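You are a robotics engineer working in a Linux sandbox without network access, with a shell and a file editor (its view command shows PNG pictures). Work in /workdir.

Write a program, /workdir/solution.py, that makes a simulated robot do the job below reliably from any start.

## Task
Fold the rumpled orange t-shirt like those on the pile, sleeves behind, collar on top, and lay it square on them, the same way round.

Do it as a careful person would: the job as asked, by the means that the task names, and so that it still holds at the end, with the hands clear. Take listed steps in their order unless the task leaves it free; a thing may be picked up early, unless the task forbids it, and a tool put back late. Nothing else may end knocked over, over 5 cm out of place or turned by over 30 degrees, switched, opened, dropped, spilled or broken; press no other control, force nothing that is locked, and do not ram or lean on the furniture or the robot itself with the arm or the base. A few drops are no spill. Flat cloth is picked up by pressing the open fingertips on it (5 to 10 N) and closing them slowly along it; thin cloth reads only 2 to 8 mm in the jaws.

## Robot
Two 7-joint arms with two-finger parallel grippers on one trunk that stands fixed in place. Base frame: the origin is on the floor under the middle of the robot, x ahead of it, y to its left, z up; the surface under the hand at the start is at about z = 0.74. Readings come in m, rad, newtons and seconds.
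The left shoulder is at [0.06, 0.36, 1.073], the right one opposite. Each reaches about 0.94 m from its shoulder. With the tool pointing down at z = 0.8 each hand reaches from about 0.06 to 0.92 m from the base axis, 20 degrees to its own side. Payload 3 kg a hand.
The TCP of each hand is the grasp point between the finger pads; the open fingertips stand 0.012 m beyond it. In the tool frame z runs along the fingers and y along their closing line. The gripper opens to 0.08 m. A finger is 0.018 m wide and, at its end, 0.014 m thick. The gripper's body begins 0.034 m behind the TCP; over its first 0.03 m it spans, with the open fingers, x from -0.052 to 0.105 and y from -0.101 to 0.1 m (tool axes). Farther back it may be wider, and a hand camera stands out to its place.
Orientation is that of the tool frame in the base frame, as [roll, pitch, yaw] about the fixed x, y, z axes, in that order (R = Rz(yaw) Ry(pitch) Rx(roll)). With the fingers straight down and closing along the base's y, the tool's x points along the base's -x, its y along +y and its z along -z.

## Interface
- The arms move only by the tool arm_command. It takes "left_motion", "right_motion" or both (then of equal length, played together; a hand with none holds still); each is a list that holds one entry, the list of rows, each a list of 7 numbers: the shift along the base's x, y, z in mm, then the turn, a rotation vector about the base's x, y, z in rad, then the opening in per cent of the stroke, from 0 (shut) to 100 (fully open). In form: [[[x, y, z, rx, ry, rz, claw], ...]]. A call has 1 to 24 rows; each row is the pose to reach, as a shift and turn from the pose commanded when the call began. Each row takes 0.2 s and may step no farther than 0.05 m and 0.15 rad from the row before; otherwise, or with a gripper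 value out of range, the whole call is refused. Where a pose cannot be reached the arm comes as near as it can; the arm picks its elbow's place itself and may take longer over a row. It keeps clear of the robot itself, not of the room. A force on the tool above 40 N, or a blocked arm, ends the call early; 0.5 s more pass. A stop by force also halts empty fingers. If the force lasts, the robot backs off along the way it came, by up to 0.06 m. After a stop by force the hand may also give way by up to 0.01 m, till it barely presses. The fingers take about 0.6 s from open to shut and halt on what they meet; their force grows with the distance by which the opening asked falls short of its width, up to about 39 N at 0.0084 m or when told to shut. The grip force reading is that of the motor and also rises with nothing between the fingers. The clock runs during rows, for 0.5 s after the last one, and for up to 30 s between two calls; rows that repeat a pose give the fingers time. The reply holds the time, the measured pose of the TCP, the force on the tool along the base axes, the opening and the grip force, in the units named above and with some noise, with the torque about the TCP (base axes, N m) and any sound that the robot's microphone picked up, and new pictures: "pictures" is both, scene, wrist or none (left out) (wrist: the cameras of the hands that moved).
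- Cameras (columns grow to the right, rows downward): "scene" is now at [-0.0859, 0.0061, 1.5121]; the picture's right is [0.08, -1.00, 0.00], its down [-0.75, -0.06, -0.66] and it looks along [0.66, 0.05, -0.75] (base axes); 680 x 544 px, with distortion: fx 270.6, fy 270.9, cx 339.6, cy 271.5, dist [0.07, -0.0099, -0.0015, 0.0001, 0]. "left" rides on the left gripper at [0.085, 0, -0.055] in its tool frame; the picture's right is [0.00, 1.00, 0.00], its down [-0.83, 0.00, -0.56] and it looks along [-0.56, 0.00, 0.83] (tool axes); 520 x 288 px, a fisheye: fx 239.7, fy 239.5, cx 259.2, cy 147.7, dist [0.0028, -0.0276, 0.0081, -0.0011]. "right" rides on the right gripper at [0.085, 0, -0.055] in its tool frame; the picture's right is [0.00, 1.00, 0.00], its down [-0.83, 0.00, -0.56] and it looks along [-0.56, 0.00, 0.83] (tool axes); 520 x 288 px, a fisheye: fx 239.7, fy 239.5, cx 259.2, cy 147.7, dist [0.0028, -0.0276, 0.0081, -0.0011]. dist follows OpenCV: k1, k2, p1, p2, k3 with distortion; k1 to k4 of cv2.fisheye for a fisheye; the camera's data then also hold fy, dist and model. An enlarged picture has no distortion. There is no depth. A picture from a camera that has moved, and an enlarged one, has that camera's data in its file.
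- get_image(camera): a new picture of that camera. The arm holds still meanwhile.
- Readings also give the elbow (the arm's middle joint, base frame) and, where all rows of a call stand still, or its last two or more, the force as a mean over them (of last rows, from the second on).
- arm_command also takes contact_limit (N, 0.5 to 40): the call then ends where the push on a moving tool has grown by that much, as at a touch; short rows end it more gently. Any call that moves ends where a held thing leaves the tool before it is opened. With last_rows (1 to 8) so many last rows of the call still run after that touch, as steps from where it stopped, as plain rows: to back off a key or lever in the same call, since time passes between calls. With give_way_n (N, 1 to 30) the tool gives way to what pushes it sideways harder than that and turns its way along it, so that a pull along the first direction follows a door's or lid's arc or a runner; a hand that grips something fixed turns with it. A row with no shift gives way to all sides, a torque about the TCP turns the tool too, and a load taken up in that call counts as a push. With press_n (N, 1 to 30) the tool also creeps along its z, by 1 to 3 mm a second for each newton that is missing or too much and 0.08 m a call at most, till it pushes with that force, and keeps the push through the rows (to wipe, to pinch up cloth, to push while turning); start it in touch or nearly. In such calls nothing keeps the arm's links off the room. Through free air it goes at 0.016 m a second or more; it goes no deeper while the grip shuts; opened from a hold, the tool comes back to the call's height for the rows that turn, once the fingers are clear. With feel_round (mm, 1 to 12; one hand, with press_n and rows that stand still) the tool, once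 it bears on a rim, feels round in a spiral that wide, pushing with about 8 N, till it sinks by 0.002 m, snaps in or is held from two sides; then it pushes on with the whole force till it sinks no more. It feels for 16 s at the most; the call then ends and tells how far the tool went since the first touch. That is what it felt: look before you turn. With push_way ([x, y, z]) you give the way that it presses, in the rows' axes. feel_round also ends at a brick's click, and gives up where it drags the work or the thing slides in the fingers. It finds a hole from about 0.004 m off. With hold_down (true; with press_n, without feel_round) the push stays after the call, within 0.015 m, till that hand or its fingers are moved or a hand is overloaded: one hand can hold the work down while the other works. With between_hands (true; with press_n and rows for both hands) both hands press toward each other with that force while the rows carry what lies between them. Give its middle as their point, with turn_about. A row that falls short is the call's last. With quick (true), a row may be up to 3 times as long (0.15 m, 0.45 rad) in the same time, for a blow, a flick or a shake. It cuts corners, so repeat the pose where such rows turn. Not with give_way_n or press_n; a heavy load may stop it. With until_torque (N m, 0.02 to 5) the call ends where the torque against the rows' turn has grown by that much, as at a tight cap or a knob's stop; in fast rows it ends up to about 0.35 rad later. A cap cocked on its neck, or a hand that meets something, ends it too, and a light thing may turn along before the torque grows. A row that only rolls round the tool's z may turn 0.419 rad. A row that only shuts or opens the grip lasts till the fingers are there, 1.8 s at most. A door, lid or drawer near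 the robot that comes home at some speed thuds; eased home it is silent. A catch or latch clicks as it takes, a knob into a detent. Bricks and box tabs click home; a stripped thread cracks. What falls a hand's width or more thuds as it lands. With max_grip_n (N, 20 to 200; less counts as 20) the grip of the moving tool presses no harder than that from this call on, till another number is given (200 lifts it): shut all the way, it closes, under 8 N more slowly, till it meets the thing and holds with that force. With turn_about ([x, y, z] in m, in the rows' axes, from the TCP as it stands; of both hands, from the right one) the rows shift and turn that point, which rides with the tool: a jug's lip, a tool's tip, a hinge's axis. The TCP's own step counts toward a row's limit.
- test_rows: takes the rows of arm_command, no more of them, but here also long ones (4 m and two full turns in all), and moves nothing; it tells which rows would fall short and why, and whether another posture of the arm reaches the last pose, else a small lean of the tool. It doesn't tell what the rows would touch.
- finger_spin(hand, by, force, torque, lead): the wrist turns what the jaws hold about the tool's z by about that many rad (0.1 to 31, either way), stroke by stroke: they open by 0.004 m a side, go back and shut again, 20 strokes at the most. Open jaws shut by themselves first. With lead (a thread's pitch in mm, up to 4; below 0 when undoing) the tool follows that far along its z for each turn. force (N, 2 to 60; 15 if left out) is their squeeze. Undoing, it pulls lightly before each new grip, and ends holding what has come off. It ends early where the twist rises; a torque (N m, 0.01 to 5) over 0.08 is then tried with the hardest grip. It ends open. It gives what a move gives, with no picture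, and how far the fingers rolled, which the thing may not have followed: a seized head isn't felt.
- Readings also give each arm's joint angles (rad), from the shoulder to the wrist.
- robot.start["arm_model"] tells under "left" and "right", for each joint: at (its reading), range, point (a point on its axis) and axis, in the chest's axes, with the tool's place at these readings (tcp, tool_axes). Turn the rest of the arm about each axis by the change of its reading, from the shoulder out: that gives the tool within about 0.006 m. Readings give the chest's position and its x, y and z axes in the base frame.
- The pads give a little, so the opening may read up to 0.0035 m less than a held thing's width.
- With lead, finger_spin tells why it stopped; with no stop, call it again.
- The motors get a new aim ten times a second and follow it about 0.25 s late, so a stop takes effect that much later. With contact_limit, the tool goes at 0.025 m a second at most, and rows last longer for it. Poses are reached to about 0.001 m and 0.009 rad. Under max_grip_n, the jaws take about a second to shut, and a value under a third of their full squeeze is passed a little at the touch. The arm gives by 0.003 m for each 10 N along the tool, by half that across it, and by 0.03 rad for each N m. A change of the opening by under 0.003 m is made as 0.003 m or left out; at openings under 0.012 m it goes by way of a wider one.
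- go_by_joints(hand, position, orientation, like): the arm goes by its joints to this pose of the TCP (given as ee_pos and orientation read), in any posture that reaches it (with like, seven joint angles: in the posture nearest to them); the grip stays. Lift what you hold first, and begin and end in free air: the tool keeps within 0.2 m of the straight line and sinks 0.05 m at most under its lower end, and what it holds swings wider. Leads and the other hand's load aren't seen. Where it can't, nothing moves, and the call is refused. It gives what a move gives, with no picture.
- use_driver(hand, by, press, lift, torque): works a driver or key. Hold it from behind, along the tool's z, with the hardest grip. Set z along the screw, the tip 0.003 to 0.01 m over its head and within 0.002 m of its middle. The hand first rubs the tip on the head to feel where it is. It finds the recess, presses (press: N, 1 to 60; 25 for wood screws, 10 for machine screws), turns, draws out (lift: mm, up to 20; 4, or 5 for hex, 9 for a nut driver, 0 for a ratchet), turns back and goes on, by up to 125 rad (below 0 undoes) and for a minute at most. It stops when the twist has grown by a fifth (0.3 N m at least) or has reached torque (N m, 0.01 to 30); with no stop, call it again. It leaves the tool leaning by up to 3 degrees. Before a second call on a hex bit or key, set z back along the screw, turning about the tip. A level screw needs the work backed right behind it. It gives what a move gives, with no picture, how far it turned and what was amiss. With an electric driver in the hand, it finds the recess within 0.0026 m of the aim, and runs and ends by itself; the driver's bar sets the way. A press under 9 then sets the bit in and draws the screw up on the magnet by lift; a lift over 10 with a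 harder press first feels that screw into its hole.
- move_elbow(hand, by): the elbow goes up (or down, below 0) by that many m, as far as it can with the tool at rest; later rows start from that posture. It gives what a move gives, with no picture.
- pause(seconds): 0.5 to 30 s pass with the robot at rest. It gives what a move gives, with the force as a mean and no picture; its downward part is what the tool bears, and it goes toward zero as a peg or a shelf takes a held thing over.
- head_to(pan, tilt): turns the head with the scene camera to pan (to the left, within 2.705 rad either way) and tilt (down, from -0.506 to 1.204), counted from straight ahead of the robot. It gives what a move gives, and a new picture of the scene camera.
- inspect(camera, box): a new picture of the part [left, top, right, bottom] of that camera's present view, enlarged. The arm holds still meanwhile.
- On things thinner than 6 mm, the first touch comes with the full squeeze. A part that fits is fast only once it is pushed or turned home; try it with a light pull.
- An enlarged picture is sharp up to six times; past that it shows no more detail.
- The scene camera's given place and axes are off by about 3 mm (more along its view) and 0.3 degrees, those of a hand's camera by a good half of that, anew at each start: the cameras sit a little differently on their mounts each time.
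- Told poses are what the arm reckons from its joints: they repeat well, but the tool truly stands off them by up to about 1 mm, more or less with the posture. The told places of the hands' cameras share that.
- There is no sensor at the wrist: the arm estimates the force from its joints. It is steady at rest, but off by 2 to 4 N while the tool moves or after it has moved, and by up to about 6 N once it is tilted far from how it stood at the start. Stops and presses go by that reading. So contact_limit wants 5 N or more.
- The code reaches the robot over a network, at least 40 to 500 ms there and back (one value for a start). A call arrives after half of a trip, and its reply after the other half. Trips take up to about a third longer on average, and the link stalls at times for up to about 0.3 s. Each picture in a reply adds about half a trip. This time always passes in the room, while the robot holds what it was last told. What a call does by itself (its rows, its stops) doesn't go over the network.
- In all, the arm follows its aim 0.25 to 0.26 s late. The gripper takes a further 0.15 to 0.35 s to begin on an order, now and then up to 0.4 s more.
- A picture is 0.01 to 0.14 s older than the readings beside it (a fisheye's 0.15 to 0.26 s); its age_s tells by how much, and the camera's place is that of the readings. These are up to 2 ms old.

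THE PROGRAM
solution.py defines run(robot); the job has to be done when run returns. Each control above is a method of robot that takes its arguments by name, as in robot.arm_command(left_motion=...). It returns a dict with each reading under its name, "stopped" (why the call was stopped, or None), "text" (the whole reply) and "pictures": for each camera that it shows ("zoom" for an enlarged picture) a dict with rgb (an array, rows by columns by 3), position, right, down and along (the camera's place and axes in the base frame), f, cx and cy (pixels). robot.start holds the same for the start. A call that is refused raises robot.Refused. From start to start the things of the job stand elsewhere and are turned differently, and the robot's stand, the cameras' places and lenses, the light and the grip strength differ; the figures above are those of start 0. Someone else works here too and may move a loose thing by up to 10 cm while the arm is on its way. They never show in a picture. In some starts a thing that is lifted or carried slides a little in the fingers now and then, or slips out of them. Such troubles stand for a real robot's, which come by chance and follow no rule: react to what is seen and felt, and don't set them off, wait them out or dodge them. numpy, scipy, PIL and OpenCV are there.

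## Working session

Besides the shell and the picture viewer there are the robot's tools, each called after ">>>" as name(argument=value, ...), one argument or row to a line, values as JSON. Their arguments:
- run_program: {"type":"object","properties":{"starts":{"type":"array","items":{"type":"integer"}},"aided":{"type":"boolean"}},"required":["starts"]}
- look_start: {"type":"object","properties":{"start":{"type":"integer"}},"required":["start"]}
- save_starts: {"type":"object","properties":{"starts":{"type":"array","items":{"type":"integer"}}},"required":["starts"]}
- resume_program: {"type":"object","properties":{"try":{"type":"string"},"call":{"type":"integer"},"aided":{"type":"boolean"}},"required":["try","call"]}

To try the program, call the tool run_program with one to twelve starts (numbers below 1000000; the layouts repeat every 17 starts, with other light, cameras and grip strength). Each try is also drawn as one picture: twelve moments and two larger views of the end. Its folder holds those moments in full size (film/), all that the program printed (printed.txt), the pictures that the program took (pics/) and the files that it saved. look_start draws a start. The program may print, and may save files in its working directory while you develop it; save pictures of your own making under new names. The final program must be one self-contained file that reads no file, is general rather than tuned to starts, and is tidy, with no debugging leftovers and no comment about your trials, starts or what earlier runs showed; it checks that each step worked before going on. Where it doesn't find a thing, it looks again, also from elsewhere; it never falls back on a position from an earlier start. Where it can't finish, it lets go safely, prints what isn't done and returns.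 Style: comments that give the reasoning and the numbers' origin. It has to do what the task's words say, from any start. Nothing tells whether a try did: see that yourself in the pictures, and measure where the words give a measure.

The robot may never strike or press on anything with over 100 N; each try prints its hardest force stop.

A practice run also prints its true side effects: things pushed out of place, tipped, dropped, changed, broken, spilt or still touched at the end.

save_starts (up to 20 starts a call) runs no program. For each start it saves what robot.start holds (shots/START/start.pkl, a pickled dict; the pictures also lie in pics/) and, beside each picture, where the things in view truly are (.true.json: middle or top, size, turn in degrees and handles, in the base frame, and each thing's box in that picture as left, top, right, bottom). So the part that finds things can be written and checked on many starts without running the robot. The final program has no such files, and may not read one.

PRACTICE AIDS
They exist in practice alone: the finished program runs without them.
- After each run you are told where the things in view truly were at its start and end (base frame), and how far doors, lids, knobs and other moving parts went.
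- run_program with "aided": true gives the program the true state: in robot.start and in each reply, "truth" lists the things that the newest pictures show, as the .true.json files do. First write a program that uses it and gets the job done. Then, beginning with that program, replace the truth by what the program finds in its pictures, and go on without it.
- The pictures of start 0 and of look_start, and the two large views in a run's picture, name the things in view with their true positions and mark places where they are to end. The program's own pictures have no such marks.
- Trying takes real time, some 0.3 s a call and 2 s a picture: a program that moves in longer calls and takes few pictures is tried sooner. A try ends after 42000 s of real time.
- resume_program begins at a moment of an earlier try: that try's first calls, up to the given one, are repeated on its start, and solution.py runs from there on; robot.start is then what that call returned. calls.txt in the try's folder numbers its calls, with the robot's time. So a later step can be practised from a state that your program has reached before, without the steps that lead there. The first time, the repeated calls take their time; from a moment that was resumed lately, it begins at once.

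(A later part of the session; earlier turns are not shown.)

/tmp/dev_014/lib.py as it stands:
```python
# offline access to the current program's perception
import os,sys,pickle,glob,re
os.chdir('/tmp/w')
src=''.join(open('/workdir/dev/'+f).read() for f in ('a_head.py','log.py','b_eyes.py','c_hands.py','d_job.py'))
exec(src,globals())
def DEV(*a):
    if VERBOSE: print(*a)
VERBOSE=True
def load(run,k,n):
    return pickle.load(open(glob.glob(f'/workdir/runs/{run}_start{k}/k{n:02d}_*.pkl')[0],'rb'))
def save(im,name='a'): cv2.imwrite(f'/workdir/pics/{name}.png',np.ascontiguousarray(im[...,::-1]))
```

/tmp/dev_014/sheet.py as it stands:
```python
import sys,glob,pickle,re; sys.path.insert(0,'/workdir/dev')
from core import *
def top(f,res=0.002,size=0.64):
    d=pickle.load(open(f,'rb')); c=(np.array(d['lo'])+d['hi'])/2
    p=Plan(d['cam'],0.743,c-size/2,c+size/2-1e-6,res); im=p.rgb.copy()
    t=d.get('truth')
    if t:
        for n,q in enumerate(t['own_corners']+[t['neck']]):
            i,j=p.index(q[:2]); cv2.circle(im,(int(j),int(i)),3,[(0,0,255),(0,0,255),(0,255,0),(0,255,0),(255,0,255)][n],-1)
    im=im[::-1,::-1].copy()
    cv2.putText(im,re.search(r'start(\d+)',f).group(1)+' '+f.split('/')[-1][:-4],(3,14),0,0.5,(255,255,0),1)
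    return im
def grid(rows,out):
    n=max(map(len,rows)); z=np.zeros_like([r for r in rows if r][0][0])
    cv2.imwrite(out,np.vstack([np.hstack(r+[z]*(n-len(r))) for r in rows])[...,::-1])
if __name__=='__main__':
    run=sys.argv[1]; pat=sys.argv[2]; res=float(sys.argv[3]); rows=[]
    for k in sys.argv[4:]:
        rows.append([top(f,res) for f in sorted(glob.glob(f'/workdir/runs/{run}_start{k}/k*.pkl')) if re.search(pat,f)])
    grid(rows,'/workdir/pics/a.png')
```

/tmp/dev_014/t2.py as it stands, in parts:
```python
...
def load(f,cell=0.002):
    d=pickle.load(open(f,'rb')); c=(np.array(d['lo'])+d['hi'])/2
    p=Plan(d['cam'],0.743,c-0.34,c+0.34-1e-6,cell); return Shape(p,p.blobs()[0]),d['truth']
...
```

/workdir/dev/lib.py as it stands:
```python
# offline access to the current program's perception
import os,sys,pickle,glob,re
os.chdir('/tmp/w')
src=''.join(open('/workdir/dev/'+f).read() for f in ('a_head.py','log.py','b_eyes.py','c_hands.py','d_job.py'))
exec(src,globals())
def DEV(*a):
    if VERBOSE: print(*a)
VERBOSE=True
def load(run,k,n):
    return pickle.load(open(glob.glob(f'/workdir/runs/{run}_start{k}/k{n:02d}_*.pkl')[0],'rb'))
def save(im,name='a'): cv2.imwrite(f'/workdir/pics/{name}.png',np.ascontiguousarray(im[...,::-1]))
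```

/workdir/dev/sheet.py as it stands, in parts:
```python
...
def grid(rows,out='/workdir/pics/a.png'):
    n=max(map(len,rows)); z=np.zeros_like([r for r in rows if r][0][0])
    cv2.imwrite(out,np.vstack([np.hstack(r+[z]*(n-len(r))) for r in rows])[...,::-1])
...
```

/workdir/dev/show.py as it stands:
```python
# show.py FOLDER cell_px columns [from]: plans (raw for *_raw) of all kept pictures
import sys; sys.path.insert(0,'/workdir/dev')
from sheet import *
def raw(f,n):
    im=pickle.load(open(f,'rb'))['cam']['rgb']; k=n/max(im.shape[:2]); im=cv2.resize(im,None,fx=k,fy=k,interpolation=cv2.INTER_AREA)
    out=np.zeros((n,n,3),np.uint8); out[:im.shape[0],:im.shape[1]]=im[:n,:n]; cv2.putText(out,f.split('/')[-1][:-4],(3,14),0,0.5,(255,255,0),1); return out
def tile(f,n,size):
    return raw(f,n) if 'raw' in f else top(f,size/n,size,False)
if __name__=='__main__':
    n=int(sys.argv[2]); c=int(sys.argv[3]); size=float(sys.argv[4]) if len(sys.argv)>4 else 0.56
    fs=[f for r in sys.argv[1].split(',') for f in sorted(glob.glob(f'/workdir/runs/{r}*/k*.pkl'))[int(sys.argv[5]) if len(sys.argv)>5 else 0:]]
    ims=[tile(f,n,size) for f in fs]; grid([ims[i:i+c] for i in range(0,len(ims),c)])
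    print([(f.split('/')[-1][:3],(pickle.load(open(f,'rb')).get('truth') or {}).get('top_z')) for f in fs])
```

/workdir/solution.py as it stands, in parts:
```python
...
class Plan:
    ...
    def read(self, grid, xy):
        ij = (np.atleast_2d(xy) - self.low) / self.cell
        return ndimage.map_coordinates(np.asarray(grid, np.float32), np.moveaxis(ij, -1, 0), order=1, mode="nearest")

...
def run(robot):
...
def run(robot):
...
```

```bash
cd /workdir; cut -c1-260 runs/015_start0/full.txt | tail -75
```

```text
      T [[0.726, 0.151, 0.741], [0.744, -0.146, 0.747], [0.415, -0.162, 0.741], [0.475, 0.067, 0.759]] [0.338, 0.012, 0.742] 0.76 0.778
   thickness {'left': np.float64(2.5)} {'left': np.float64(0.07)}
[1130s t=118.0] 7 rows   | l [0.727, 0.12, 0.7548] err=1 yaw=-0.03 lean=0.01 F=[2.4, 3.1, 5.7] gap=0.0036 g=38.9 q=[0.3, 0.9, 0.0, 1.5, -0.0, 0.7, 0.3]
      T [[0.725, 0.121, 0.741], [0.746, -0.143, 0.747], [0.417, -0.162, 0.741], [0.477, 0.069, 0.759]] [0.339, 0.012, 0.742] 0.76 0.777
[1158s t=120.1] 7 rows   | l [0.723, 0.0717, 0.7601] err=5 yaw=-0.03 lean=0.00 F=[1.1, 0.1, -0.5] gap=0.0036 g=39.3 q=[0.4, 1.0, 0.0, 1.4, -0.0, 0.8, 0.4]
      T [[0.721, 0.073, 0.746], [0.746, -0.143, 0.747], [0.417, -0.162, 0.741], [0.476, 0.069, 0.76]] [0.339, 0.012, 0.742] 0.72 0.777
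[1199s t=124.7] 19 rows   | l [0.5498, 0.3814, 1.0997] err=2 yaw=-0.50 lean=0.00 F=[1.3, 1.1, -0.8] gap=0.0355 g=0.1 q=[0.1, -0.2, -0.1, 2.2, -0.0, 1.1, -0.5]
      T [[0.731, 0.103, 0.742], [0.746, -0.143, 0.747], [0.417, -0.162, 0.741], [0.477, 0.069, 0.76]] [0.339, 0.012, 0.742] 0.75 0.777
   keep 8 look [([0.529, -0.428], -58.0, 0), ([0.525, -0.43], -61.0, 0)]
[1226s t=129.2] 12 rows   | r [0.4232, -0.1741, 0.7598] err=1 yaw=-0.03 lean=0.00 F=[0.1, -0.7, 0.2] gap=0.0348 g=0.1 q=[0.4, 0.4, 0.1, 2.6, -0.2, 0.1, 0.6]
      T [[0.731, 0.103, 0.742], [0.746, -0.143, 0.747], [0.417, -0.164, 0.741], [0.476, 0.069, 0.76]] [0.339, 0.012, 0.742] 0.75 0.772
[1249s t=130.7] 4 rows {'press_n': 6, 'push_way': [0, 0, -1]}  | r [0.4229, -0.1739, 0.7569] err=3 yaw=-0.03 lean=0.00 F=[-0.6, -1.6, 5.0] gap=0.0348 g=0.0 q=[0.4, 0.4, 0.1, 2.6, -0.2, 0.1, 0.6]
      T [[0.731, 0.103, 0.742], [0.746, -0.143, 0.747], [0.416, -0.164, 0.741], [0.476, 0.069, 0.76]] [0.339, 0.012, 0.742] 0.75 0.772
   thickness {'right': np.float64(4.7)} {'right': np.float64(0.07)}
[1282s t=132.8] 7 rows   | r [0.4233, -0.165, 0.757] err=0 yaw=-0.03 lean=0.01 F=[-1.0, -1.5, 6.2] gap=0.0041 g=39.0 q=[0.4, 0.4, 0.1, 2.6, -0.2, 0.1, 0.6]
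      T [[0.73, 0.103, 0.742], [0.746, -0.144, 0.747], [0.417, -0.163, 0.74], [0.476, 0.068, 0.76]] [0.34, 0.009, 0.742] 0.74 0.772
[1336s t=135.7] 7 rows   | r [0.4284, -0.0026, 0.7624] err=2 yaw=-0.03 lean=0.00 F=[-2.0, -2.4, 3.1] gap=0.0041 g=39.3 q=[0.6, 0.5, 0.1, 2.3, -0.2, 0.3, 0.9]
      T [[0.731, 0.103, 0.742], [0.737, -0.1, 0.758], [0.417, -0.01, 0.745], [0.476, 0.068, 0.76]] [0.339, 0.011, 0.742] 0.55 0.773
[1382s t=141.2] 20 rows   | r [0.5504, -0.3803, 1.1] err=1 yaw=0.50 lean=0.00 F=[-0.8, -1.1, 0.5] gap=0.0353 g=0.0 q=[0.2, -0.2, -0.2, 2.2, -0.0, 1.1, -0.5]
      T [[0.731, 0.103, 0.742], [0.737, -0.101, 0.757], [0.418, -0.011, 0.753], [0.476, 0.068, 0.76]] [0.339, 0.011, 0.742] 0.56 0.775
   keep 9 look [([0.529, -0.428], -58.0, 0), ([0.525, -0.43], -61.0, 0)]
side right [np.float64(0.124), np.float64(0.114), np.float64(0.095), np.float64(0.088), np.float64(0.084)]
[1400s t=145.6] 15 rows   | l [0.3591, 0.0877, 0.763] err=1 yaw=-1.60 lean=0.00 F=[1.1, 0.2, -0.8] gap=0.0355 g=0.0 q=[0.6, 0.4, 0.1, 2.7, -0.3, 0.1, -0.7] | r [0.3523, -0.0551, 0.7629] err=1 yaw=1.54 lean=0.00 F=[-2.6, -1.8, 1.6] gap=0.0353 g=0.1 q=[0.7, 0.4,
      T [[0.731, 0.103, 0.742], [0.737, -0.101, 0.757], [0.418, -0.011, 0.754], [0.476, 0.068, 0.76]] [0.339, 0.011, 0.742] 0.56 0.775
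[1423s t=147.1] 4 rows {'press_n': 6, 'push_way': [0, 0, -1]}  | l [0.36, 0.0873, 0.7565] err=7 yaw=-1.61 lean=0.00 F=[1.5, 2.0, 4.8] gap=0.0355 g=0.4 q=[0.6, 0.4, 0.1, 2.6, -0.3, 0.1, -0.6] | r [0.3527, -0.0557, 0.7589] err=4 yaw=1.54 lean=0.00 F=[-1.9, -2.3,
      T [[0.731, 0.103, 0.742], [0.737, -0.101, 0.757], [0.419, -0.012, 0.754], [0.476, 0.069, 0.76]] [0.339, 0.011, 0.742] 0.56 0.776
[1448s t=148.6] 4 rows {'press_n': 6, 'push_way': [0, 0, -1]}  | l [0.3602, 0.0871, 0.7564] err=0 yaw=-1.61 lean=0.01 F=[1.1, 2.4, 5.5] gap=0.0355 g=0.1 q=[0.6, 0.4, 0.1, 2.6, -0.3, 0.1, -0.6] | r [0.3527, -0.0556, 0.7569] err=2 yaw=1.54 lean=0.00 F=[-2.9, -2.
      T [[0.731, 0.103, 0.742], [0.737, -0.101, 0.757], [0.419, -0.012, 0.754], [0.476, 0.069, 0.76]] [0.339, 0.011, 0.742] 0.56 0.776
   thickness {'left': np.float64(4.2), 'right': np.float64(4.7)} {'left': np.float64(0.09), 'right': np.float64(0.08)}
[1481s t=150.7] 7 rows   | l [0.3682, 0.0869, 0.7565] err=1 yaw=-1.61 lean=0.01 F=[0.3, 1.8, 7.6] gap=0.0024 g=10.8 q=[0.6, 0.4, 0.1, 2.6, -0.3, 0.1, -0.7] | r [0.3614, -0.0553, 0.7572] err=1 yaw=1.54 lean=0.00 F=[-3.2, -1.2, 5.0] gap=0.0055 g=5.0 q=[0.7, 0.4,
      T [[0.728, 0.105, 0.742], [0.736, -0.1, 0.758], [0.416, -0.013, 0.756], [0.469, 0.07, 0.761]] [0.341, 0.005, 0.743] 0.56 0.776
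[1515s t=153.0] 8 rows   | l [0.3685, 0.0877, 0.9897] err=3 yaw=-1.61 lean=0.00 F=[2.1, 0.8, -0.2] gap=0.0024 g=10.1 q=[0.4, -0.3, 0.3, 2.6, 0.1, 0.8, -1.0] | r [0.3609, -0.0561, 0.9908] err=2 yaw=1.54 lean=0.00 F=[0.0, -1.7, 0.0] gap=0.0031 g=38.4 q=[0.6, -0.
      T [[0.575, 0.124, 0.742], [0.602, -0.091, 0.758], [0.419, -0.032, 0.872], [0.417, 0.086, 0.868]] [0.348, 0.006, 0.975] 0.38 0.988
   keep 10 hem [([0.525, -0.43], -61.0, 0), ([0.529, -0.428], -58.0, 0)]
half [0.003 0.031] hem 0.001 0.277 fold 0.071
[1571s t=156.8] 11 rows   | l [0.5802, 0.0787, 0.772] err=0 yaw=-1.61 lean=0.00 F=[2.6, 0.4, 0.2] gap=0.0024 g=10.2 q=[0.3, 0.6, 0.2, 2.0, -0.3, 0.5, -0.9] | r [0.5739, -0.0632, 0.7727] err=1 yaw=1.54 lean=0.00 F=[-1.4, -1.8, 1.2] gap=0.0031 g=39.9 q=[0.5, 0.6
      T [[0.575, 0.125, 0.742], [0.6, -0.09, 0.757], [0.479, -0.027, 0.745], [0.486, 0.1, 0.763]] [0.56, -0.002, 0.762] 0.31 0.782
[1620s t=161.6] 18 rows   | l [0.5497, 0.3798, 1.1005] err=0 yaw=-0.50 lean=0.00 F=[1.8, -0.5, -1.4] gap=0.0362 g=0.1 q=[-0.3, -0.2, 0.2, 2.2, 0.1, 1.1, -0.6] | r [0.5496, -0.3799, 1.0994] err=1 yaw=0.50 lean=0.00 F=[-1.7, -2.7, -0.9] gap=0.0362 g=0.0 q=[0.2, 
      T [[0.575, 0.125, 0.742], [0.604, -0.092, 0.758], [0.479, -0.027, 0.745], [0.484, 0.101, 0.761]] [0.576, 0.0, 0.766] 0.31 0.782
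   keep 11 look [([0.529, -0.428], -58.0, 0), ([0.525, -0.43], -61.0, 0)]
[1627s t=163.9] 5 rows   | r [0.5982, -0.4457, 1.0713] err=1 yaw=0.50 lean=0.42 F=[0.8, -0.7, -0.4] gap=0.0797 g=0.0 q=[0.1, 0.2, -0.2, 1.8, -0.2, 1.5, -0.6]
      T [[0.575, 0.125, 0.742], [0.604, -0.092, 0.758], [0.479, -0.027, 0.745], [0.484, 0.101, 0.761]] [0.576, 0.0, 0.766] 0.31 0.782
[1631s t=165.9] 4 rows   | r [0.5489, -0.3575, 1.072] err=1 yaw=0.50 lean=0.42 F=[2.1, -1.9, 0.3] gap=0.0797 g=0.1 q=[0.2, 0.1, -0.2, 2.0, -0.2, 1.5, -0.4]
      T [[0.575, 0.125, 0.742], [0.604, -0.092, 0.758], [0.479, -0.027, 0.745], [0.484, 0.101, 0.761]] [0.576, 0.0, 0.766] 0.31 0.782
   keep 12 folded [([0.529, -0.428], -58.0, 0), ([0.525, -0.43], -61.0, 0)]
folded [ 0.525 -0.428] 31.9 [0.178 0.215] top 0.774 print [ 0.001 -0.056] fill 0.936 [([0.529, -0.428], -58.0, 0), ([0.525, -0.43], -61.0, 0)]
[1637s t=169.0] 9 rows   | r [0.5784, -0.0081, 1.055] err=1 yaw=0.50 lean=0.42 F=[0.4, -2.1, -1.1] gap=0.0797 g=0.0 q=[0.6, 0.6, 0.0, 1.3, 0.0, 1.7, 0.1]
      T [[0.575, 0.125, 0.742], [0.604, -0.092, 0.758], [0.479, -0.027, 0.745], [0.484, 0.101, 0.761]] [0.576, 0.0, 0.766] 0.31 0.782
[1641s t=170.9] 4 rows   | r [0.53, 0.0806, 1.055] err=0 yaw=0.50 lean=0.42 F=[1.5, -2.4, -0.1] gap=0.0797 g=0.1 q=[0.7, 0.6, 0.1, 1.1, 0.0, 1.8, 0.2]
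      T [[0.575, 0.125, 0.742], [0.604, -0.092, 0.758], [0.479, -0.027, 0.745], [0.484, 0.101, 0.761]] [0.576, 0.0, 0.766] 0.31 0.782
   keep 13 folded [([0.529, -0.428], -58.0, 0), ([0.525, -0.43], -61.0, 0)]
folded [0.508 0.01 ] -0.0 [0.226 0.198] top 0.767 print [-0.009 -0.055] fill 0.763 [([0.529, -0.428], -58.0, 0), ([0.525, -0.43], -61.0, 0)]
[1657s t=174.2] 11 rows   | r [0.5074, -0.085, 0.7704] err=1 yaw=-0.00 lean=0.00 F=[-0.9, -1.3, -0.2] gap=0.0475 g=0.0 q=[0.6, 0.5, -0.0, 2.3, 0.0, 0.4, 0.5]
      T [[0.575, 0.125, 0.742], [0.603, -0.091, 0.758], [0.479, -0.027, 0.745], [0.485, 0.101, 0.761]] [0.576, 0.0, 0.766] 0.31 0.782
[1686s t=175.7] 4 rows {'press_n': 9, 'push_way': [0, 0, -1]}  | r [0.5078, -0.0838, 0.7584] err=12 yaw=0.00 lean=0.00 F=[-2.2, -3.9, 8.3] gap=0.0475 g=0.0 q=[0.6, 0.5, -0.0, 2.3, 0.0, 0.3, 0.5]
      T [[0.575, 0.125, 0.742], [0.603, -0.091, 0.758], [0.479, -0.027, 0.744], [0.485, 0.101, 0.762]] [0.582, 0.0, 0.767] 0.31 0.782
   thickness {'right': np.float64(6.2)} {'right': np.float64(0.01)}
[1735s t=177.8] 7 rows   | r [0.5086, -0.0744, 0.759] err=1 yaw=0.00 lean=0.01 F=[-1.3, -0.3, 7.6] gap=0.0072 g=28.5 q=[0.6, 0.6, -0.0, 2.2, 0.0, 0.3, 0.5]
      T [[0.574, 0.125, 0.742], [0.594, -0.106, 0.758], [0.481, -0.034, 0.745], [0.484, 0.094, 0.762]] [0.586, -0.006, 0.767] 0.29 0.782
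[1856s t=183.4] 24 rows   | r [0.5581, -0.5133, 0.8356] err=5 yaw=0.46 lean=0.55 F=[-0.7, -2.0, -0.3] gap=0.0067 g=27.0 q=[-1.1, 0.6, 0.7, 2.0, -0.0, 1.1, -0.8]
      T [[0.465, -0.297, 0.751], [0.585, -0.478, 0.786], [0.504, -0.483, 0.795], [0.423, -0.378, 0.8]] [0.587, -0.399, 0.791] 0.27 0.844
[1882s t=184.5] 2 rows   | r [0.5822, -0.5225, 0.8064] err=2 yaw=0.56 lean=0.55 F=[-1.9, -1.2, 2.5] gap=0.0067 g=26.8 q=[-1.0, 0.8, 0.7, 1.8, -0.1, 1.1, -0.8]
      T [[0.471, -0.318, 0.751], [0.584, -0.477, 0.785], [0.522, -0.493, 0.789], [0.434, -0.394, 0.804]] [0.602, -0.4, 0.79] 0.28 0.826
[1930s t=188.6] 17 rows   | r [0.5505, -0.3802, 1.0994] err=1 yaw=0.50 lean=0.00 F=[-0.6, -1.9, 0.0] gap=0.0355 g=0.0 q=[-0.9, -0.3, 0.8, 2.2, 0.2, 1.1, -0.7]
      T [[0.471, -0.317, 0.751], [0.585, -0.477, 0.786], [0.522, -0.493, 0.789], [0.433, -0.394, 0.804]] [0.602, -0.399, 0.79] 0.28 0.824
   untwist right [-0.911, -0.288, 0.81, 2.21, 0.223, 1.14, -0.719] [-0.026, -0.19, -0.01, 2.213, -0.01, 1.114, -0.532]
   keep 14 end [([0.529, -0.428], -58.0, 0), ([0.525, -0.43], -61.0, 0)]
[1937s t=193.0] 5 rows   | r [0.5971, -0.4464, 1.0891] err=1 yaw=0.50 lean=0.42 F=[1.4, -3.5, -0.7] gap=0.0797 g=0.0 q=[-0.1, 0.2, -0.0, 1.7, -0.2, 1.6, -0.5]
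      T [[0.471, -0.317, 0.751], [0.585, -0.477, 0.786], [0.522, -0.493, 0.789], [0.433, -0.394, 0.804]] [0.602, -0.399, 0.79] 0.28 0.824
[1941s t=194.8] 4 rows   | r [0.5492, -0.3573, 1.0889] err=1 yaw=0.50 lean=0.42 F=[0.3, -2.1, -2.3] gap=0.0797 g=0.0 q=[0.0, 0.0, 0.0, 1.9, -0.2, 1.6, -0.4]
      T [[0.471, -0.317, 0.751], [0.585, -0.477, 0.786], [0.522, -0.493, 0.789], [0.433, -0.394, 0.804]] [0.602, -0.399, 0.79] 0.28 0.824
   keep 15 folded [([0.529, -0.428], -58.0, 0), ([0.525, -0.43], -61.0, 0)]
folded [ 0.527 -0.434] 48.2 [0.213 0.211] top 0.811 print [-0.012 -0.066] fill 0.705 [([0.529, -0.428], -58.0, 0), ([0.525, -0.43], -61.0, 0)]
[1946s t=197.2] 4 rows   | r [0.5499, -0.3802, 1.1004] err=0 yaw=0.50 lean=0.00 F=[-2.0, -2.0, -1.2] gap=0.0358 g=0.0 q=[-0.0, -0.2, -0.0, 2.2, -0.0, 1.1, -0.5]
      T [[0.471, -0.317, 0.751], [0.585, -0.477, 0.786], [0.522, -0.493, 0.789], [0.433, -0.394, 0.804]] [0.602, -0.399, 0.79] 0.28 0.824
```

View /workdir/runs/015_start0/film.png

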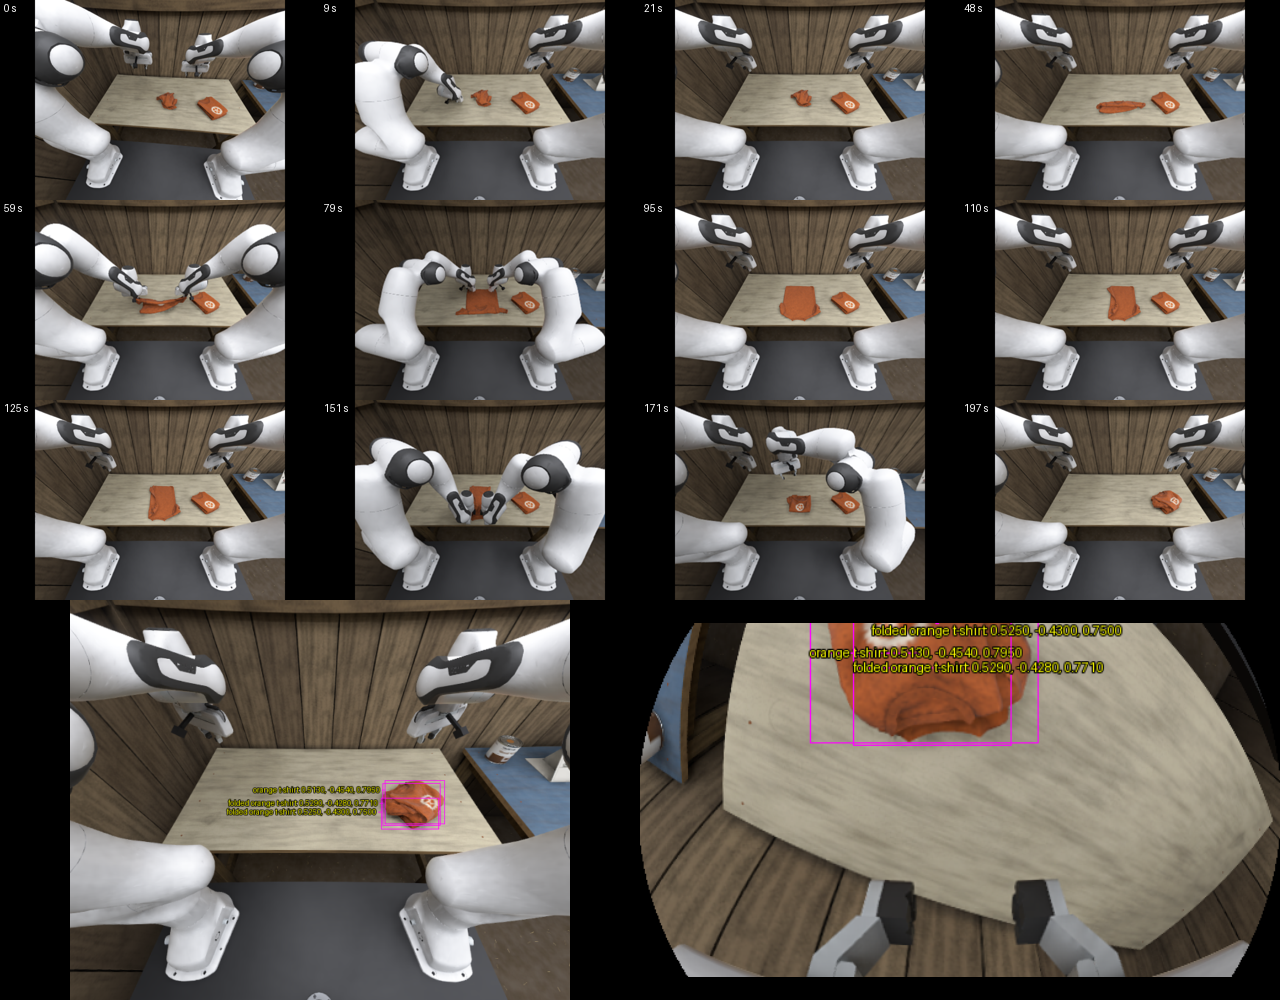

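```bash
cd /workdir; mkdir -p /tmp/w; python dev/sheet.py 015 'look|folded|end@FLAT' 0.002,0.5 0 2 7; python - <<'E'
import pickle,glob
d=pickle.load(open(glob.glob('/workdir/runs/015_start0/k15*')[0],'rb'));print(d['truth'])
E
```

```text
{'name': 'orange t-shirt', 'centre': [0.513, -0.454, 0.795], 'corners': [[0.521, -0.575, 0.787], [0.645, -0.436, 0.784], [0.517, -0.309, 0.78], [0.391, -0.448, 0.803]], 'top_z': 0.824, 'own_corners': [[0.471, -0.317, 0.751], [0.585, -0.477, 0.786], [0.522, -0.493, 0.789], [0.433, -0.394, 0.804]], 'lies_open': 0.28, 'neck': [0.602, -0.399, 0.79]}
```

View /workdir/pics/a.png

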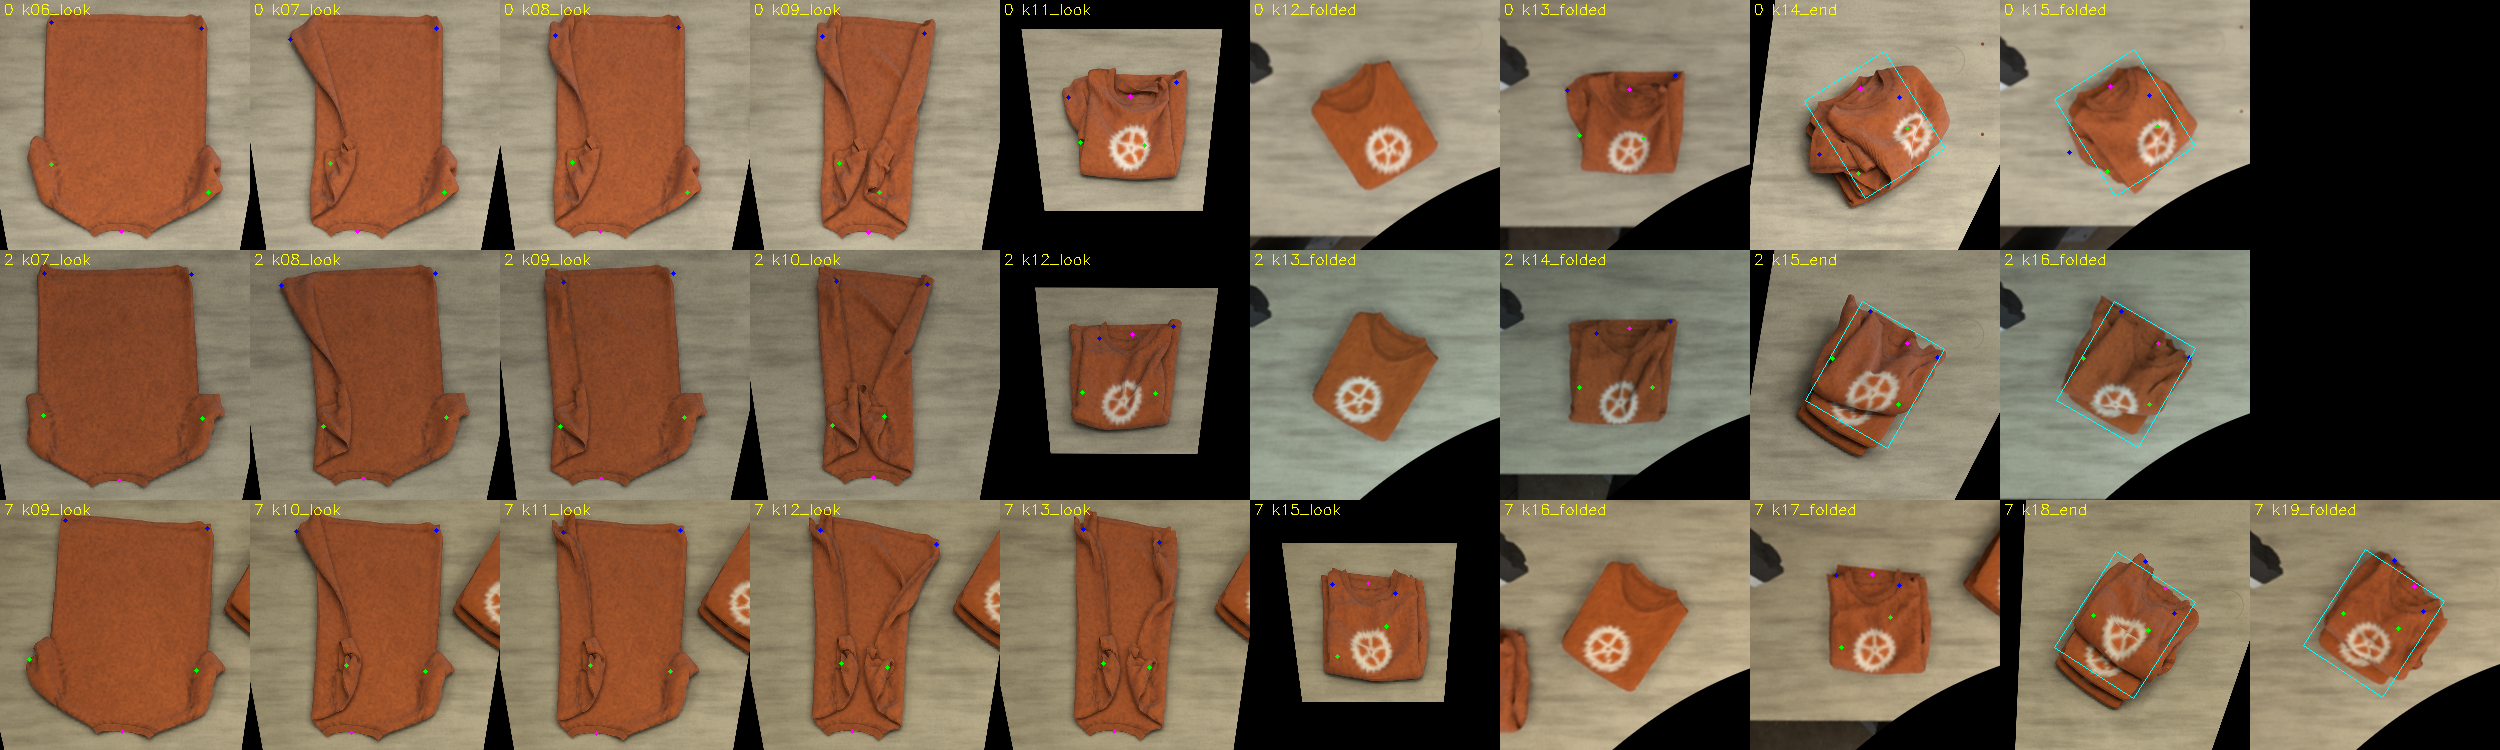

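```bash
cd /workdir; for r in 008 009 010 011 012 013; do echo "=== $r"; python - <<E
s=open('/workdir/runs/${r}_start10/solution.py').read()
i=s.rfind('def run(')
print(s[i:i+1100])
E
done; cat dev/x.py | head -80
```

```text
=== 008
def run(robot):
    s=X(robot,10); a=s.a; h='right'
    PC=np.array([0.588,-0.36]); D=way(math.radians(-23)); N=normal(D); PT=0.782-0.74
    F=np.array([0.545,0.060]); d=np.array([1.0,0]); n=normal(d); turn=heading(D)
    def snap(name):
        p=a.pose[h].pos
        KEEP(name,cam=s.zoom([[p[0]+i*0.12,p[1]+j*0.2,z] for i in(-1,1) for j in(-1,1) for z in(0.74,p[2]+0.08)]))
    Z=s.floor+PT
    if V in 'AE':
        g=s.grip_pose(h,F+d*(0.014 if V=='A' else 0.03),0.0 if V=='A' else math.pi/2,turn,claw=60)
        s.pinch({h:g},thick=0.016,inward={h:d})
        y=g.yaw+turn; P=lambda t,z,y=y:{h:a.aim(h,at(PC+D*t,z),y)}
        p=a.pose[h].pos
        s.go({h:a.aim(h,p+[0.04,0,0.10])},{h:a.aim(h,p+[0.14,0,0.21])},{h:a.aim(h,p+[0.17,0,0.30])},P(0.11,Z+0.25))
        snap('hang')
        s.go(P(0.11,Z+0.20),P(0.07,Z+0.16),P(-0.03,Z+0.08),P(-0.08,Z+0.03),P(-0.092,Z+0.015))
        snap('laid')
    if V=='B':
        G=np.array([0.645,-0.028])
        g=s.grip_pose(h,G,math.pi/2,turn,claw=60)
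        s.pinch({h:g},thick=0.016,inward={h:n})
        y=g.yaw+turn; P=lambda t,z,y=y:{h:a.aim(h,
=== 009
def run(robot):
    s=X(robot,10); a=s.a; h='right'
    PC=np.array([0.588,-0.36]); D=way(math.radians(-23)); N=normal(D); PT=0.782-0.74
    F=np.array([0.545,0.060]); d=np.array([1.0,0]); n=normal(d); turn=heading(D)
    def snap(name):
        p=a.pose[h].pos
        KEEP(name,cam=s.zoom([[p[0]+i*0.12,p[1]+j*0.2,z] for i in(-1,1) for j in(-1,1) for z in(0.74,p[2]+0.08)]))
    Z=s.floor+PT
    if V in 'AE':
        g=s.grip_pose(h,F+d*(0.014 if V=='A' else 0.03),0.0 if V=='A' else math.pi/2,turn,claw=60)
        s.pinch({h:g},thick=0.016,inward={h:d})
        y=g.yaw+turn; P=lambda t,z,y=y:{h:a.aim(h,at(PC+D*t,z),y)}
        p=a.pose[h].pos
        s.go({h:a.aim(h,p+[0.04,0,0.10])},{h:a.aim(h,p+[0.14,0,0.21])},{h:a.aim(h,p+[0.17,0,0.30])},P(0.11,Z+0.25))
        snap('hang')
        s.go(P(0.11,Z+0.20),P(0.07,Z+0.16),P(-0.03,Z+0.08),P(-0.08,Z+0.03),P(-0.092,Z+0.015))
        snap('laid')
    if V=='B':
        G=np.array([0.645,-0.028])
        g=s.grip_pose(h,G,math.pi/2,turn,claw=60)
        s.pinch({h:g},thick=0.016,inward={h:n})
        y=g.yaw+turn; P=lambda t,z,y=y:{h:a.aim(h,
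=== 010
def run(robot):
    s=X(robot,10); a=s.a; h='right'
    PC=np.array([0.588,-0.36]); D=way(math.radians(-23)); N=normal(D); PT=0.782-0.74
    F=np.array([0.545,0.060]); d=np.array([1.0,0]); n=normal(d); turn=heading(D)
    def snap(name):
        p=a.pose[h].pos
        KEEP(name,cam=s.zoom([[p[0]+i*0.12,p[1]+j*0.2,z] for i in(-1,1) for j in(-1,1) for z in(0.74,p[2]+0.08)]))
    Z=s.floor+PT
    if V in 'AE':
        g=s.grip_pose(h,F+d*(0.014 if V=='A' else 0.03),0.0 if V=='A' else math.pi/2,turn,claw=60)
        s.pinch({h:g},thick=0.016,inward={h:d})
        y=g.yaw+turn; P=lambda t,z,y=y:{h:a.aim(h,at(PC+D*t,z),y)}
        p=a.pose[h].pos
        s.go({h:a.aim(h,p+[0.04,0,0.10])},{h:a.aim(h,p+[0.14,0,0.21])},{h:a.aim(h,p+[0.17,0,0.30])},P(0.11,Z+0.25))
        snap('hang')
        s.go(P(0.11,Z+0.20),P(0.07,Z+0.16),P(-0.03,Z+0.08),P(-0.08,Z+0.03),P(-0.092,Z+0.015))
        snap('laid')
    if V=='B':
        G=np.array([0.645,-0.028])
        g=s.grip_pose(h,G,math.pi/2,turn,claw=60)
        s.pinch({h:g},thick=0.016,inward={h:n})
        y=g.yaw+turn; P=lambda t,z,y=y:{h:a.aim(h,
=== 011
def run(robot):
    s=X(robot,10); a=s.a; h='right'
    PC=np.array([0.588,-0.36]); D=way(math.radians(-23)); N=normal(D); PT=0.782-0.74
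    d=np.array([1.0,0]); n=normal(d); turn=heading(D)
    def snap(name):
        KEEP(name,cam=s.zoom([[PC[0]+i*0.16,PC[1]+0.06+j*0.25,z] for i in(-1,1) for j in(-1,1) for z in(0.74,0.9)]))
    Z=s.floor+PT
    G=np.array([0.645,-0.028])
    g=s.grip_pose(h,G,math.pi/2,turn,claw=60,prefer=0)
    g=g._replace(yaw=0.0)
    s.pinch({h:g},thick=0.013,press=9,inward={h:n})
    y=g.yaw+turn; P=lambda t,z,l=0,y=y:{h:a.aim(h,at(PC-N*t,Z+z),y,lean=N*l),'step':0.035}
    s.go({**{h:a.pose[h]},'rows':2},{h:a.aim(h,at(G+[0.005,-0.03],Z+0.03))},P(-0.15,0.06,0.3))
    path={'A':[(-0.05,0.11),(0.02,0.105),(0.07,0.06),(0.10,0.02)],
          'B':[(-0.09,0.21),(-0.07,0.16),(0.03,0.08),(0.10,0.02)],
          'C':[(-0.05,0.045),(0.02,0.04),(0.07,0.035),(0.10,0.02)]}[V]
    for t,z in path:
        s.go(P(t,z,0.55)); snap('drag')
    s.go(*s.letgo([h],45)); s.park([h])
    s.look('end',PC,0.2,0.055)
V='A'

=== 012
def run(robot):
    s=X(robot,10); a=s.a; h='right'
    PC=np.array([0.588,-0.36]); D=way(math.radians(-23)); N=normal(D); PT=0.782-0.74
    d=np.array([1.0,0]); n=normal(d); turn=heading(D)
    def snap(name):
        KEEP(name,cam=s.zoom([[PC[0]+i*0.16,PC[1]+0.06+j*0.25,z] for i in(-1,1) for j in(-1,1) for z in(0.74,0.9)]))
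    Z=s.floor+PT
    G=np.array([0.645,-0.028])
    g=s.grip_pose(h,G,math.pi/2,turn,claw=60,prefer=0)
    g=g._replace(yaw=0.0)
    s.pinch({h:g},thick=0.013,press=9,inward={h:n})
    y=g.yaw+turn; P=lambda t,z,l=0,y=y:{h:a.aim(h,at(PC-N*t,Z+z),y,lean=N*l),'step':0.035}
    s.go({**{h:a.pose[h]},'rows':2},{h:a.aim(h,at(G+[0.005,-0.03],Z+0.03))},P(-0.15,0.06,0.3))
    path={'A':[(-0.05,0.11),(0.02,0.105),(0.07,0.06),(0.10,0.02)],
          'B':[(-0.09,0.21),(-0.07,0.16),(0.03,0.08),(0.10,0.02)],
          'C':[(-0.05,0.045),(0.02,0.04),(0.07,0.035),(0.10,0.02)]}[V]
    for t,z in path:
        s.go(P(t,z,0.55)); snap('drag')
    s.go(*s.letgo([h],45)); s.park([h])
    s.look('end',PC,0.2,0.055)
V='B'

=== 013
def run(robot):
    s=X(robot,10); a=s.a; h='right'
    PC=np.array([0.588,-0.36]); D=way(math.radians(-23)); N=normal(D); PT=0.782-0.74
    d=np.array([1.0,0]); n=normal(d); turn=heading(D)
    def snap(name):
        KEEP(name,cam=s.zoom([[PC[0]+i*0.16,PC[1]+0.06+j*0.25,z] for i in(-1,1) for j in(-1,1) for z in(0.74,0.9)]))
    Z=s.floor+PT
    G=np.array([0.645,-0.028])
    g=s.grip_pose(h,G,math.pi/2,turn,claw=60,prefer=0)
    g=g._replace(yaw=0.0)
    s.pinch({h:g},thick=0.013,press=9,inward={h:n})
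    y=g.yaw+turn; P=lambda t,z,l=0,y=y:{h:a.aim(h,at(PC-N*t,Z+z),y,lean=N*l),'step':0.035}
    s.go({**{h:a.pose[h]},'rows':2},{h:a.aim(h,at(G+[0.005,-0.03],Z+0.03))},P(-0.15,0.06,0.3))
    path={'A':[(-0.05,0.11),(0.02,0.105),(0.07,0.06),(0.10,0.02)],
          'B':[(-0.09,0.21),(-0.07,0.16),(0.03,0.08),(0.10,0.02)],
          'C':[(-0.05,0.045),(0.02,0.04),(0.07,0.035),(0.10,0.02)]}[V]
    for t,z in path:
        s.go(P(t,z,0.55)); snap('drag')
    s.go(*s.letgo([h],45)); s.park([h])
    s.look('end',PC,0.2,0.055)
V='C'

class X:
    """experiment helpers"""
    def __init__(s, robot, k):
        s.robot=robot; s.a=Arms(robot); s.k=k
        s.scene=robot.get_image(camera='scene')['pictures']['scene']
        s.top=0.74; s.floor=0.7524; s.near=NEAR[k]
    def zoom(s, pts):
        uv=project(s.scene,pts); lo=np.maximum(uv.min(0),0); hi=np.minimum(uv.max(0),[679,543])
        rep=s.robot.inspect(camera='scene',box=[int(v) for v in (*lo,*hi)]); _truth(rep)
        return rep['pictures']['zoom']
    def go(s,*st,**o):
        if not s.a.move(*st,**o): raise GiveUp('move')
    def park(s,hands=HANDS):
        a=s.a
        up={h:a.aim(h,at(a.pose[h].pos,max(a.pose[h].pos[2],0.90))) for h in hands}
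        P={h:a.aim(h,[0.55,0.38*SIDE[h],1.10],yaw=-SIDE[h]*0.5,claw=45) for h in hands}
        s.go(up,P)
        for h in hands:
            q=a.reading[h+'_joint angles']
            if max(abs(q[0]),abs(q[2]),abs(q[4]))>0.7:
                like=[0,0,0,2.0,0,1.13,-0.5]
                a.reading=s.robot.go_by_joints(hand=h,position=list(map(float,P[h].pos)),orientation=list(map(float,P[h].rotation().as_euler('xyz'))),like=like)
                a.pose[h]=a.measured(h,P[h]); DEV('   joints',q,'->',a.reading[h+'_joint angles'],a.reading['t'],a.reading['stopped'])
    def look(s,name,c,r=0.3,z=0.003):
        lo,hi=np.array(c)-r,np.array(c)+r
        cam=s.zoom([[x,y,s.top] for x in (lo[0],hi[0]) for y in (lo[1],hi[1])])
        KEEP(name,cam=cam,lo=lo,hi=hi)
        p=Plan(cam,s.top+z,lo,hi)
        bl=p.blobs()
        return p,min(bl,key=lambda m:dist(p.xy[m].mean(0),c)) if bl else None
    def grip_pose(s,h,xy,close,turn=0.0,claw=45,prefer=None):
        best=None
        for dev in (0,0.3,-0.3,0.6,-0.6,0.9,-0.9,1.2,-1.2,1.57):
            for k in range(-3,4):
                yaw=close+dev-math.pi/2+k*math.pi
                pos=at(xy,s.top+0.012)
                if min(wrist_room(h,pos,yaw),wrist_room(h,pos,yaw+turn))<0.25: continue
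                fwd=way(yaw); sign=1 if fwd@outward(h,pos)>0 else -1
                lean=lean_to_reach(h,pos,fwd*sign,0.2 if sign>0 else 0.6)
                if lean is None: continue
                cost=abs(dev)+2*np.linalg.norm(lean)+0.1*abs(yaw+turn+SIDE[h]*(1.2 if prefer is None else prefer))
                if best is None or cost<best[0]: best=(cost,yaw,lean)
        size=np.linalg.norm(best[2])
        return Pose(at(xy,s.floor-TIP+TIP*math.cos(size)+HALF_FINGER*math.sin(size)),best[1],best[2],claw)
    def pinch(s,grips,thick=0.003,press=6,inward=None):
        a=s.a
        lift=lambda dz:{h:g._replace(pos=g.pos+UP*dz) for h,g in grips.items()}
        s.go({h:a.aim(h,g.pos+UP*0.15,g.yaw,g.claw) for h,g in grips.items()})
        s.go(lift(thick+0.025),{**lift(thick+0.004),'rows':2})
        s.go({**{h:a.pose[h] for h in grips},'rows':4},press_n=press,push_way=[0,0,-1])
        rise={h:0.0035 if a.pose[h].pos[2]<grips[h].pos[2]+0.001 else 0.0 for h in grips}
        DEV('   thickness',{h:round(1000*(a.pose[h].pos[2]-grips[h].pos[2]),1) for h in grips})
        P={h:a.pose[h]._replace(pos=a.pose[h].pos+UP*rise[h]) for h in grips}
        st=[P] if any(rise.values()) else []
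        sh={h:at(inward[h] if inward else way(grips[h].yaw+math.pi/2),0)*0.009 for h in grips}
        E={h:p._replace(pos=p.pos+sh[h],claw=0) for h,p in P.items()}
        s.go(*st,{**E,'rows':4},{**E,'rows':2})
    def letgo(s,hands,claw=35):
        a=s.a
        o={h:a.pose[h]._replace(pos=a.pose[h].pos+UP*0.0025,claw=claw) for h in hands}
        return [o,{**o,'rows':4},{h:a.aim(h,p.pos+UP*0.14,claw=claw) for h,p in o.items()}]
    def carry(s,stages,claw=35):
        """stages, then open and rise, in as few calls as possible"""
        a=s.a; last=stages[-1]; hands=[h for h in HANDS if h in last]
        s.go(*stages)
        s.go(*s.letgo(hands,claw))
    def fold(s,moves,close,thick=0.003,land=0.010,high=0.33,prefer=None):
        a=s.a
        g={h:s.grip_pose(h,m[0],close,prefer=prefer) for h,m in moves.items()}
        s.pinch(g,thick,inward={h:unit(m[1]-m[0]) for h,m in moves.items()})
        moves={h:(a.pose[h].pos[:2],m[1]) for h,m in moves.items()}
        st=[]
        for t in np.linspace(0,math.pi,8)[1:]:
            f=(1-math.cos(t))/2
            st.append({h:a.aim(h,at(m[0]+(m[1]-m[0])*f,s.floor+thick+(land-thick)*f+high*dist(*m)*math.sin(t)),claw=0) for h,m in moves.items()})
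        s.carry(st)
```

```bash
cd /workdir; python dev/show.py 016_start0 400 5 0.56 5
```

```text
[('k06', 0.775), ('k07', 0.776), ('k08', 0.775), ('k09', 0.775), ('k10', 0.786)]
```

View /workdir/pics/a.png

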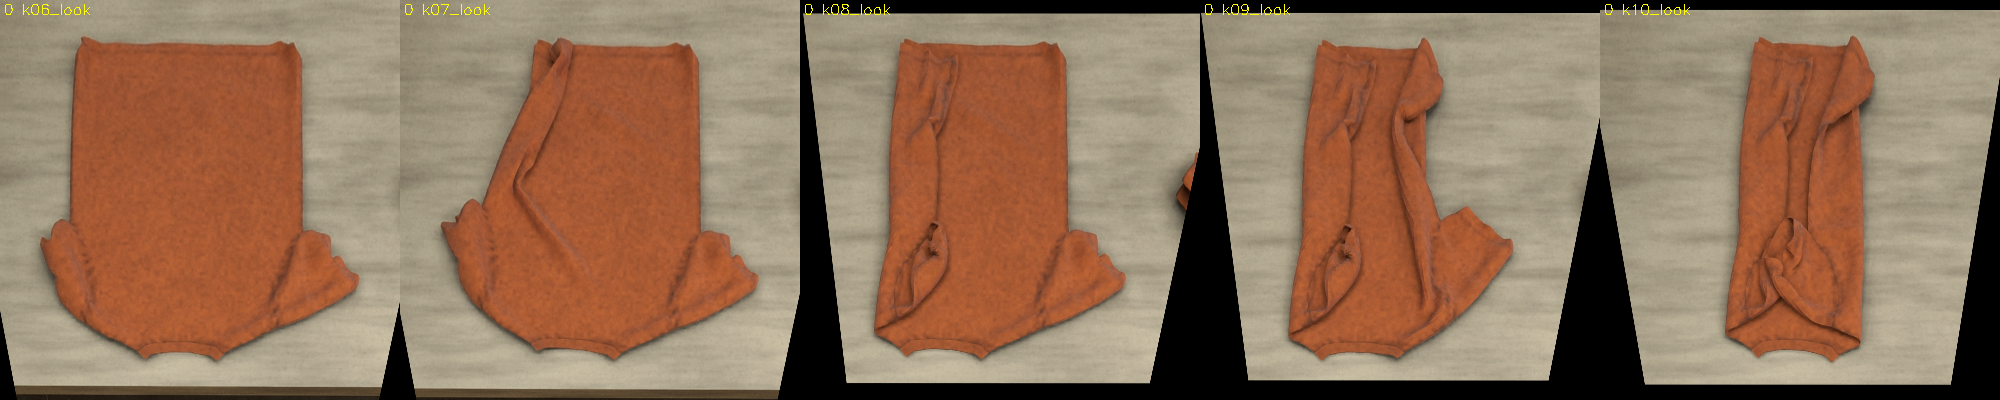

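```bash
cd /workdir; python - <<'E'
import pickle
d=pickle.load(open('shots/0/start.pkl','rb'))
m=d['arm_model']['right']
print(type(m), m if not isinstance(m,dict) else {k:v for k,v in m.items()})
E
grep -c . runs/008_start10/full.txt; for r in 008 009 010; do tail -c 30 runs/${r}_start10/solution.py; echo; done
```

```text
<class 'dict'> {'at': [0.1857, 0.18535, 0.07767, 1.94761, -0.01658, 1.00967, 0.27088], 'range': [[-2.86234, 2.86234], [-1.72788, 1.72788], [-2.86234, 2.86234], [0.10472, 3.03687], [-2.86234, 2.86234], [-0.57596, 3.12414], [-3.64774, 2.07694]], 'point': [[0.06, -0.36, 0.0], [0.06, -0.36, 0.0], [0.1172, -0.3492, 0.3106], [0.1955, -0.328, 0.2954], [0.5514, -0.2306, 0.1608], [0.5514, -0.2306, 0.1608], [0.6361, -0.2071, 0.0538]], 'axis': [[0.0, 0.0, 1.0], [-0.1846, 0.9828, 0.0], [0.1811, 0.034, 0.9829], [-0.259, 0.9658, 0.0143], [0.8156, 0.2266, -0.5325], [-0.2675, 0.9636, 0.0002], [-0.0004, 0.0001, -1.0]], 'slides': [False, False, False, False, False, False, False], 'tcp': [0.6361, -0.2071, -0.0462], 'tool_axes': [[-1.0, 0.0001, 0.0004], [0.0001, 1.0, 0.0001], [-0.0004, 0.0001, -1.0]]}
20
ook('end',PC,0.2,0.055)
V='A'

ook('end',PC,0.2,0.055)
V='B'

ook('end',PC,0.2,0.055)
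V='C'
```

```bash
cd /workdir; python - <<'E'
import sys; sys.path.insert(0,'/workdir/dev')
from show import *
rows=[]
for r in ('008','009','010','011','012','013'):
    fs=sorted(glob.glob(f'/workdir/runs/{r}_start10/k*.pkl'))
    rows.append([raw(f,300) for f in fs[-3:]])
grid([rows[0]+rows[3],rows[1]+rows[4],rows[2]+rows[5]])
s=open('/workdir/runs/010_start10/solution.py').read(); print(s[s.rfind("if V=='B'"):])
E
```

```text
if V=='B':
        G=np.array([0.645,-0.028])
        g=s.grip_pose(h,G,math.pi/2,turn,claw=60)
        s.pinch({h:g},thick=0.016,inward={h:n})
        y=g.yaw+turn; P=lambda t,z,y=y:{h:a.aim(h,at(PC-N*t,z),y)}
        s.go({h:a.aim(h,at(G+[0.005,-0.03],Z+0.03))},{**P(-0.15,Z+0.05),'step':0.03},P(-0.08,Z+0.05))
        snap('hang')
        s.go({**P(0.03,Z+0.035),'step':0.03},{**P(0.075,Z+0.015),'step':0.03})
        snap('laid')
    if V=='C':
        dg=unit(d*0.229+n*0.189); DG=unit(D*0.229+N*0.189)
        g=s.grip_pose(h,F-n*0.098+dg*0.025,heading(dg)+math.pi/2,turn,claw=80)
        s.pinch({h:g},thick=0.012)
        y=g.yaw+turn; P=lambda t,z,y=y:{h:a.aim(h,at(PC+DG*t,z),y)}
        p=a.pose[h].pos
        s.go({h:a.aim(h,p+at(dg*0.04,0.12))},{h:a.aim(h,p+at(dg*0.14,0.25))},{h:a.aim(h,p+at(dg*0.17,0.35))},P(0.14,Z+0.31))
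        snap('hang')
        s.go(P(0.14,Z+0.26),P(0.08,Z+0.19),P(-0.04,Z+0.09),P(-0.10,Z+0.035),P(-0.122,Z+0.012))
        snap('laid')
    s.go(*s.letgo([h],45)); s.park([h])
    s.look('end',PC,0.2,0.055)
V='C'
```

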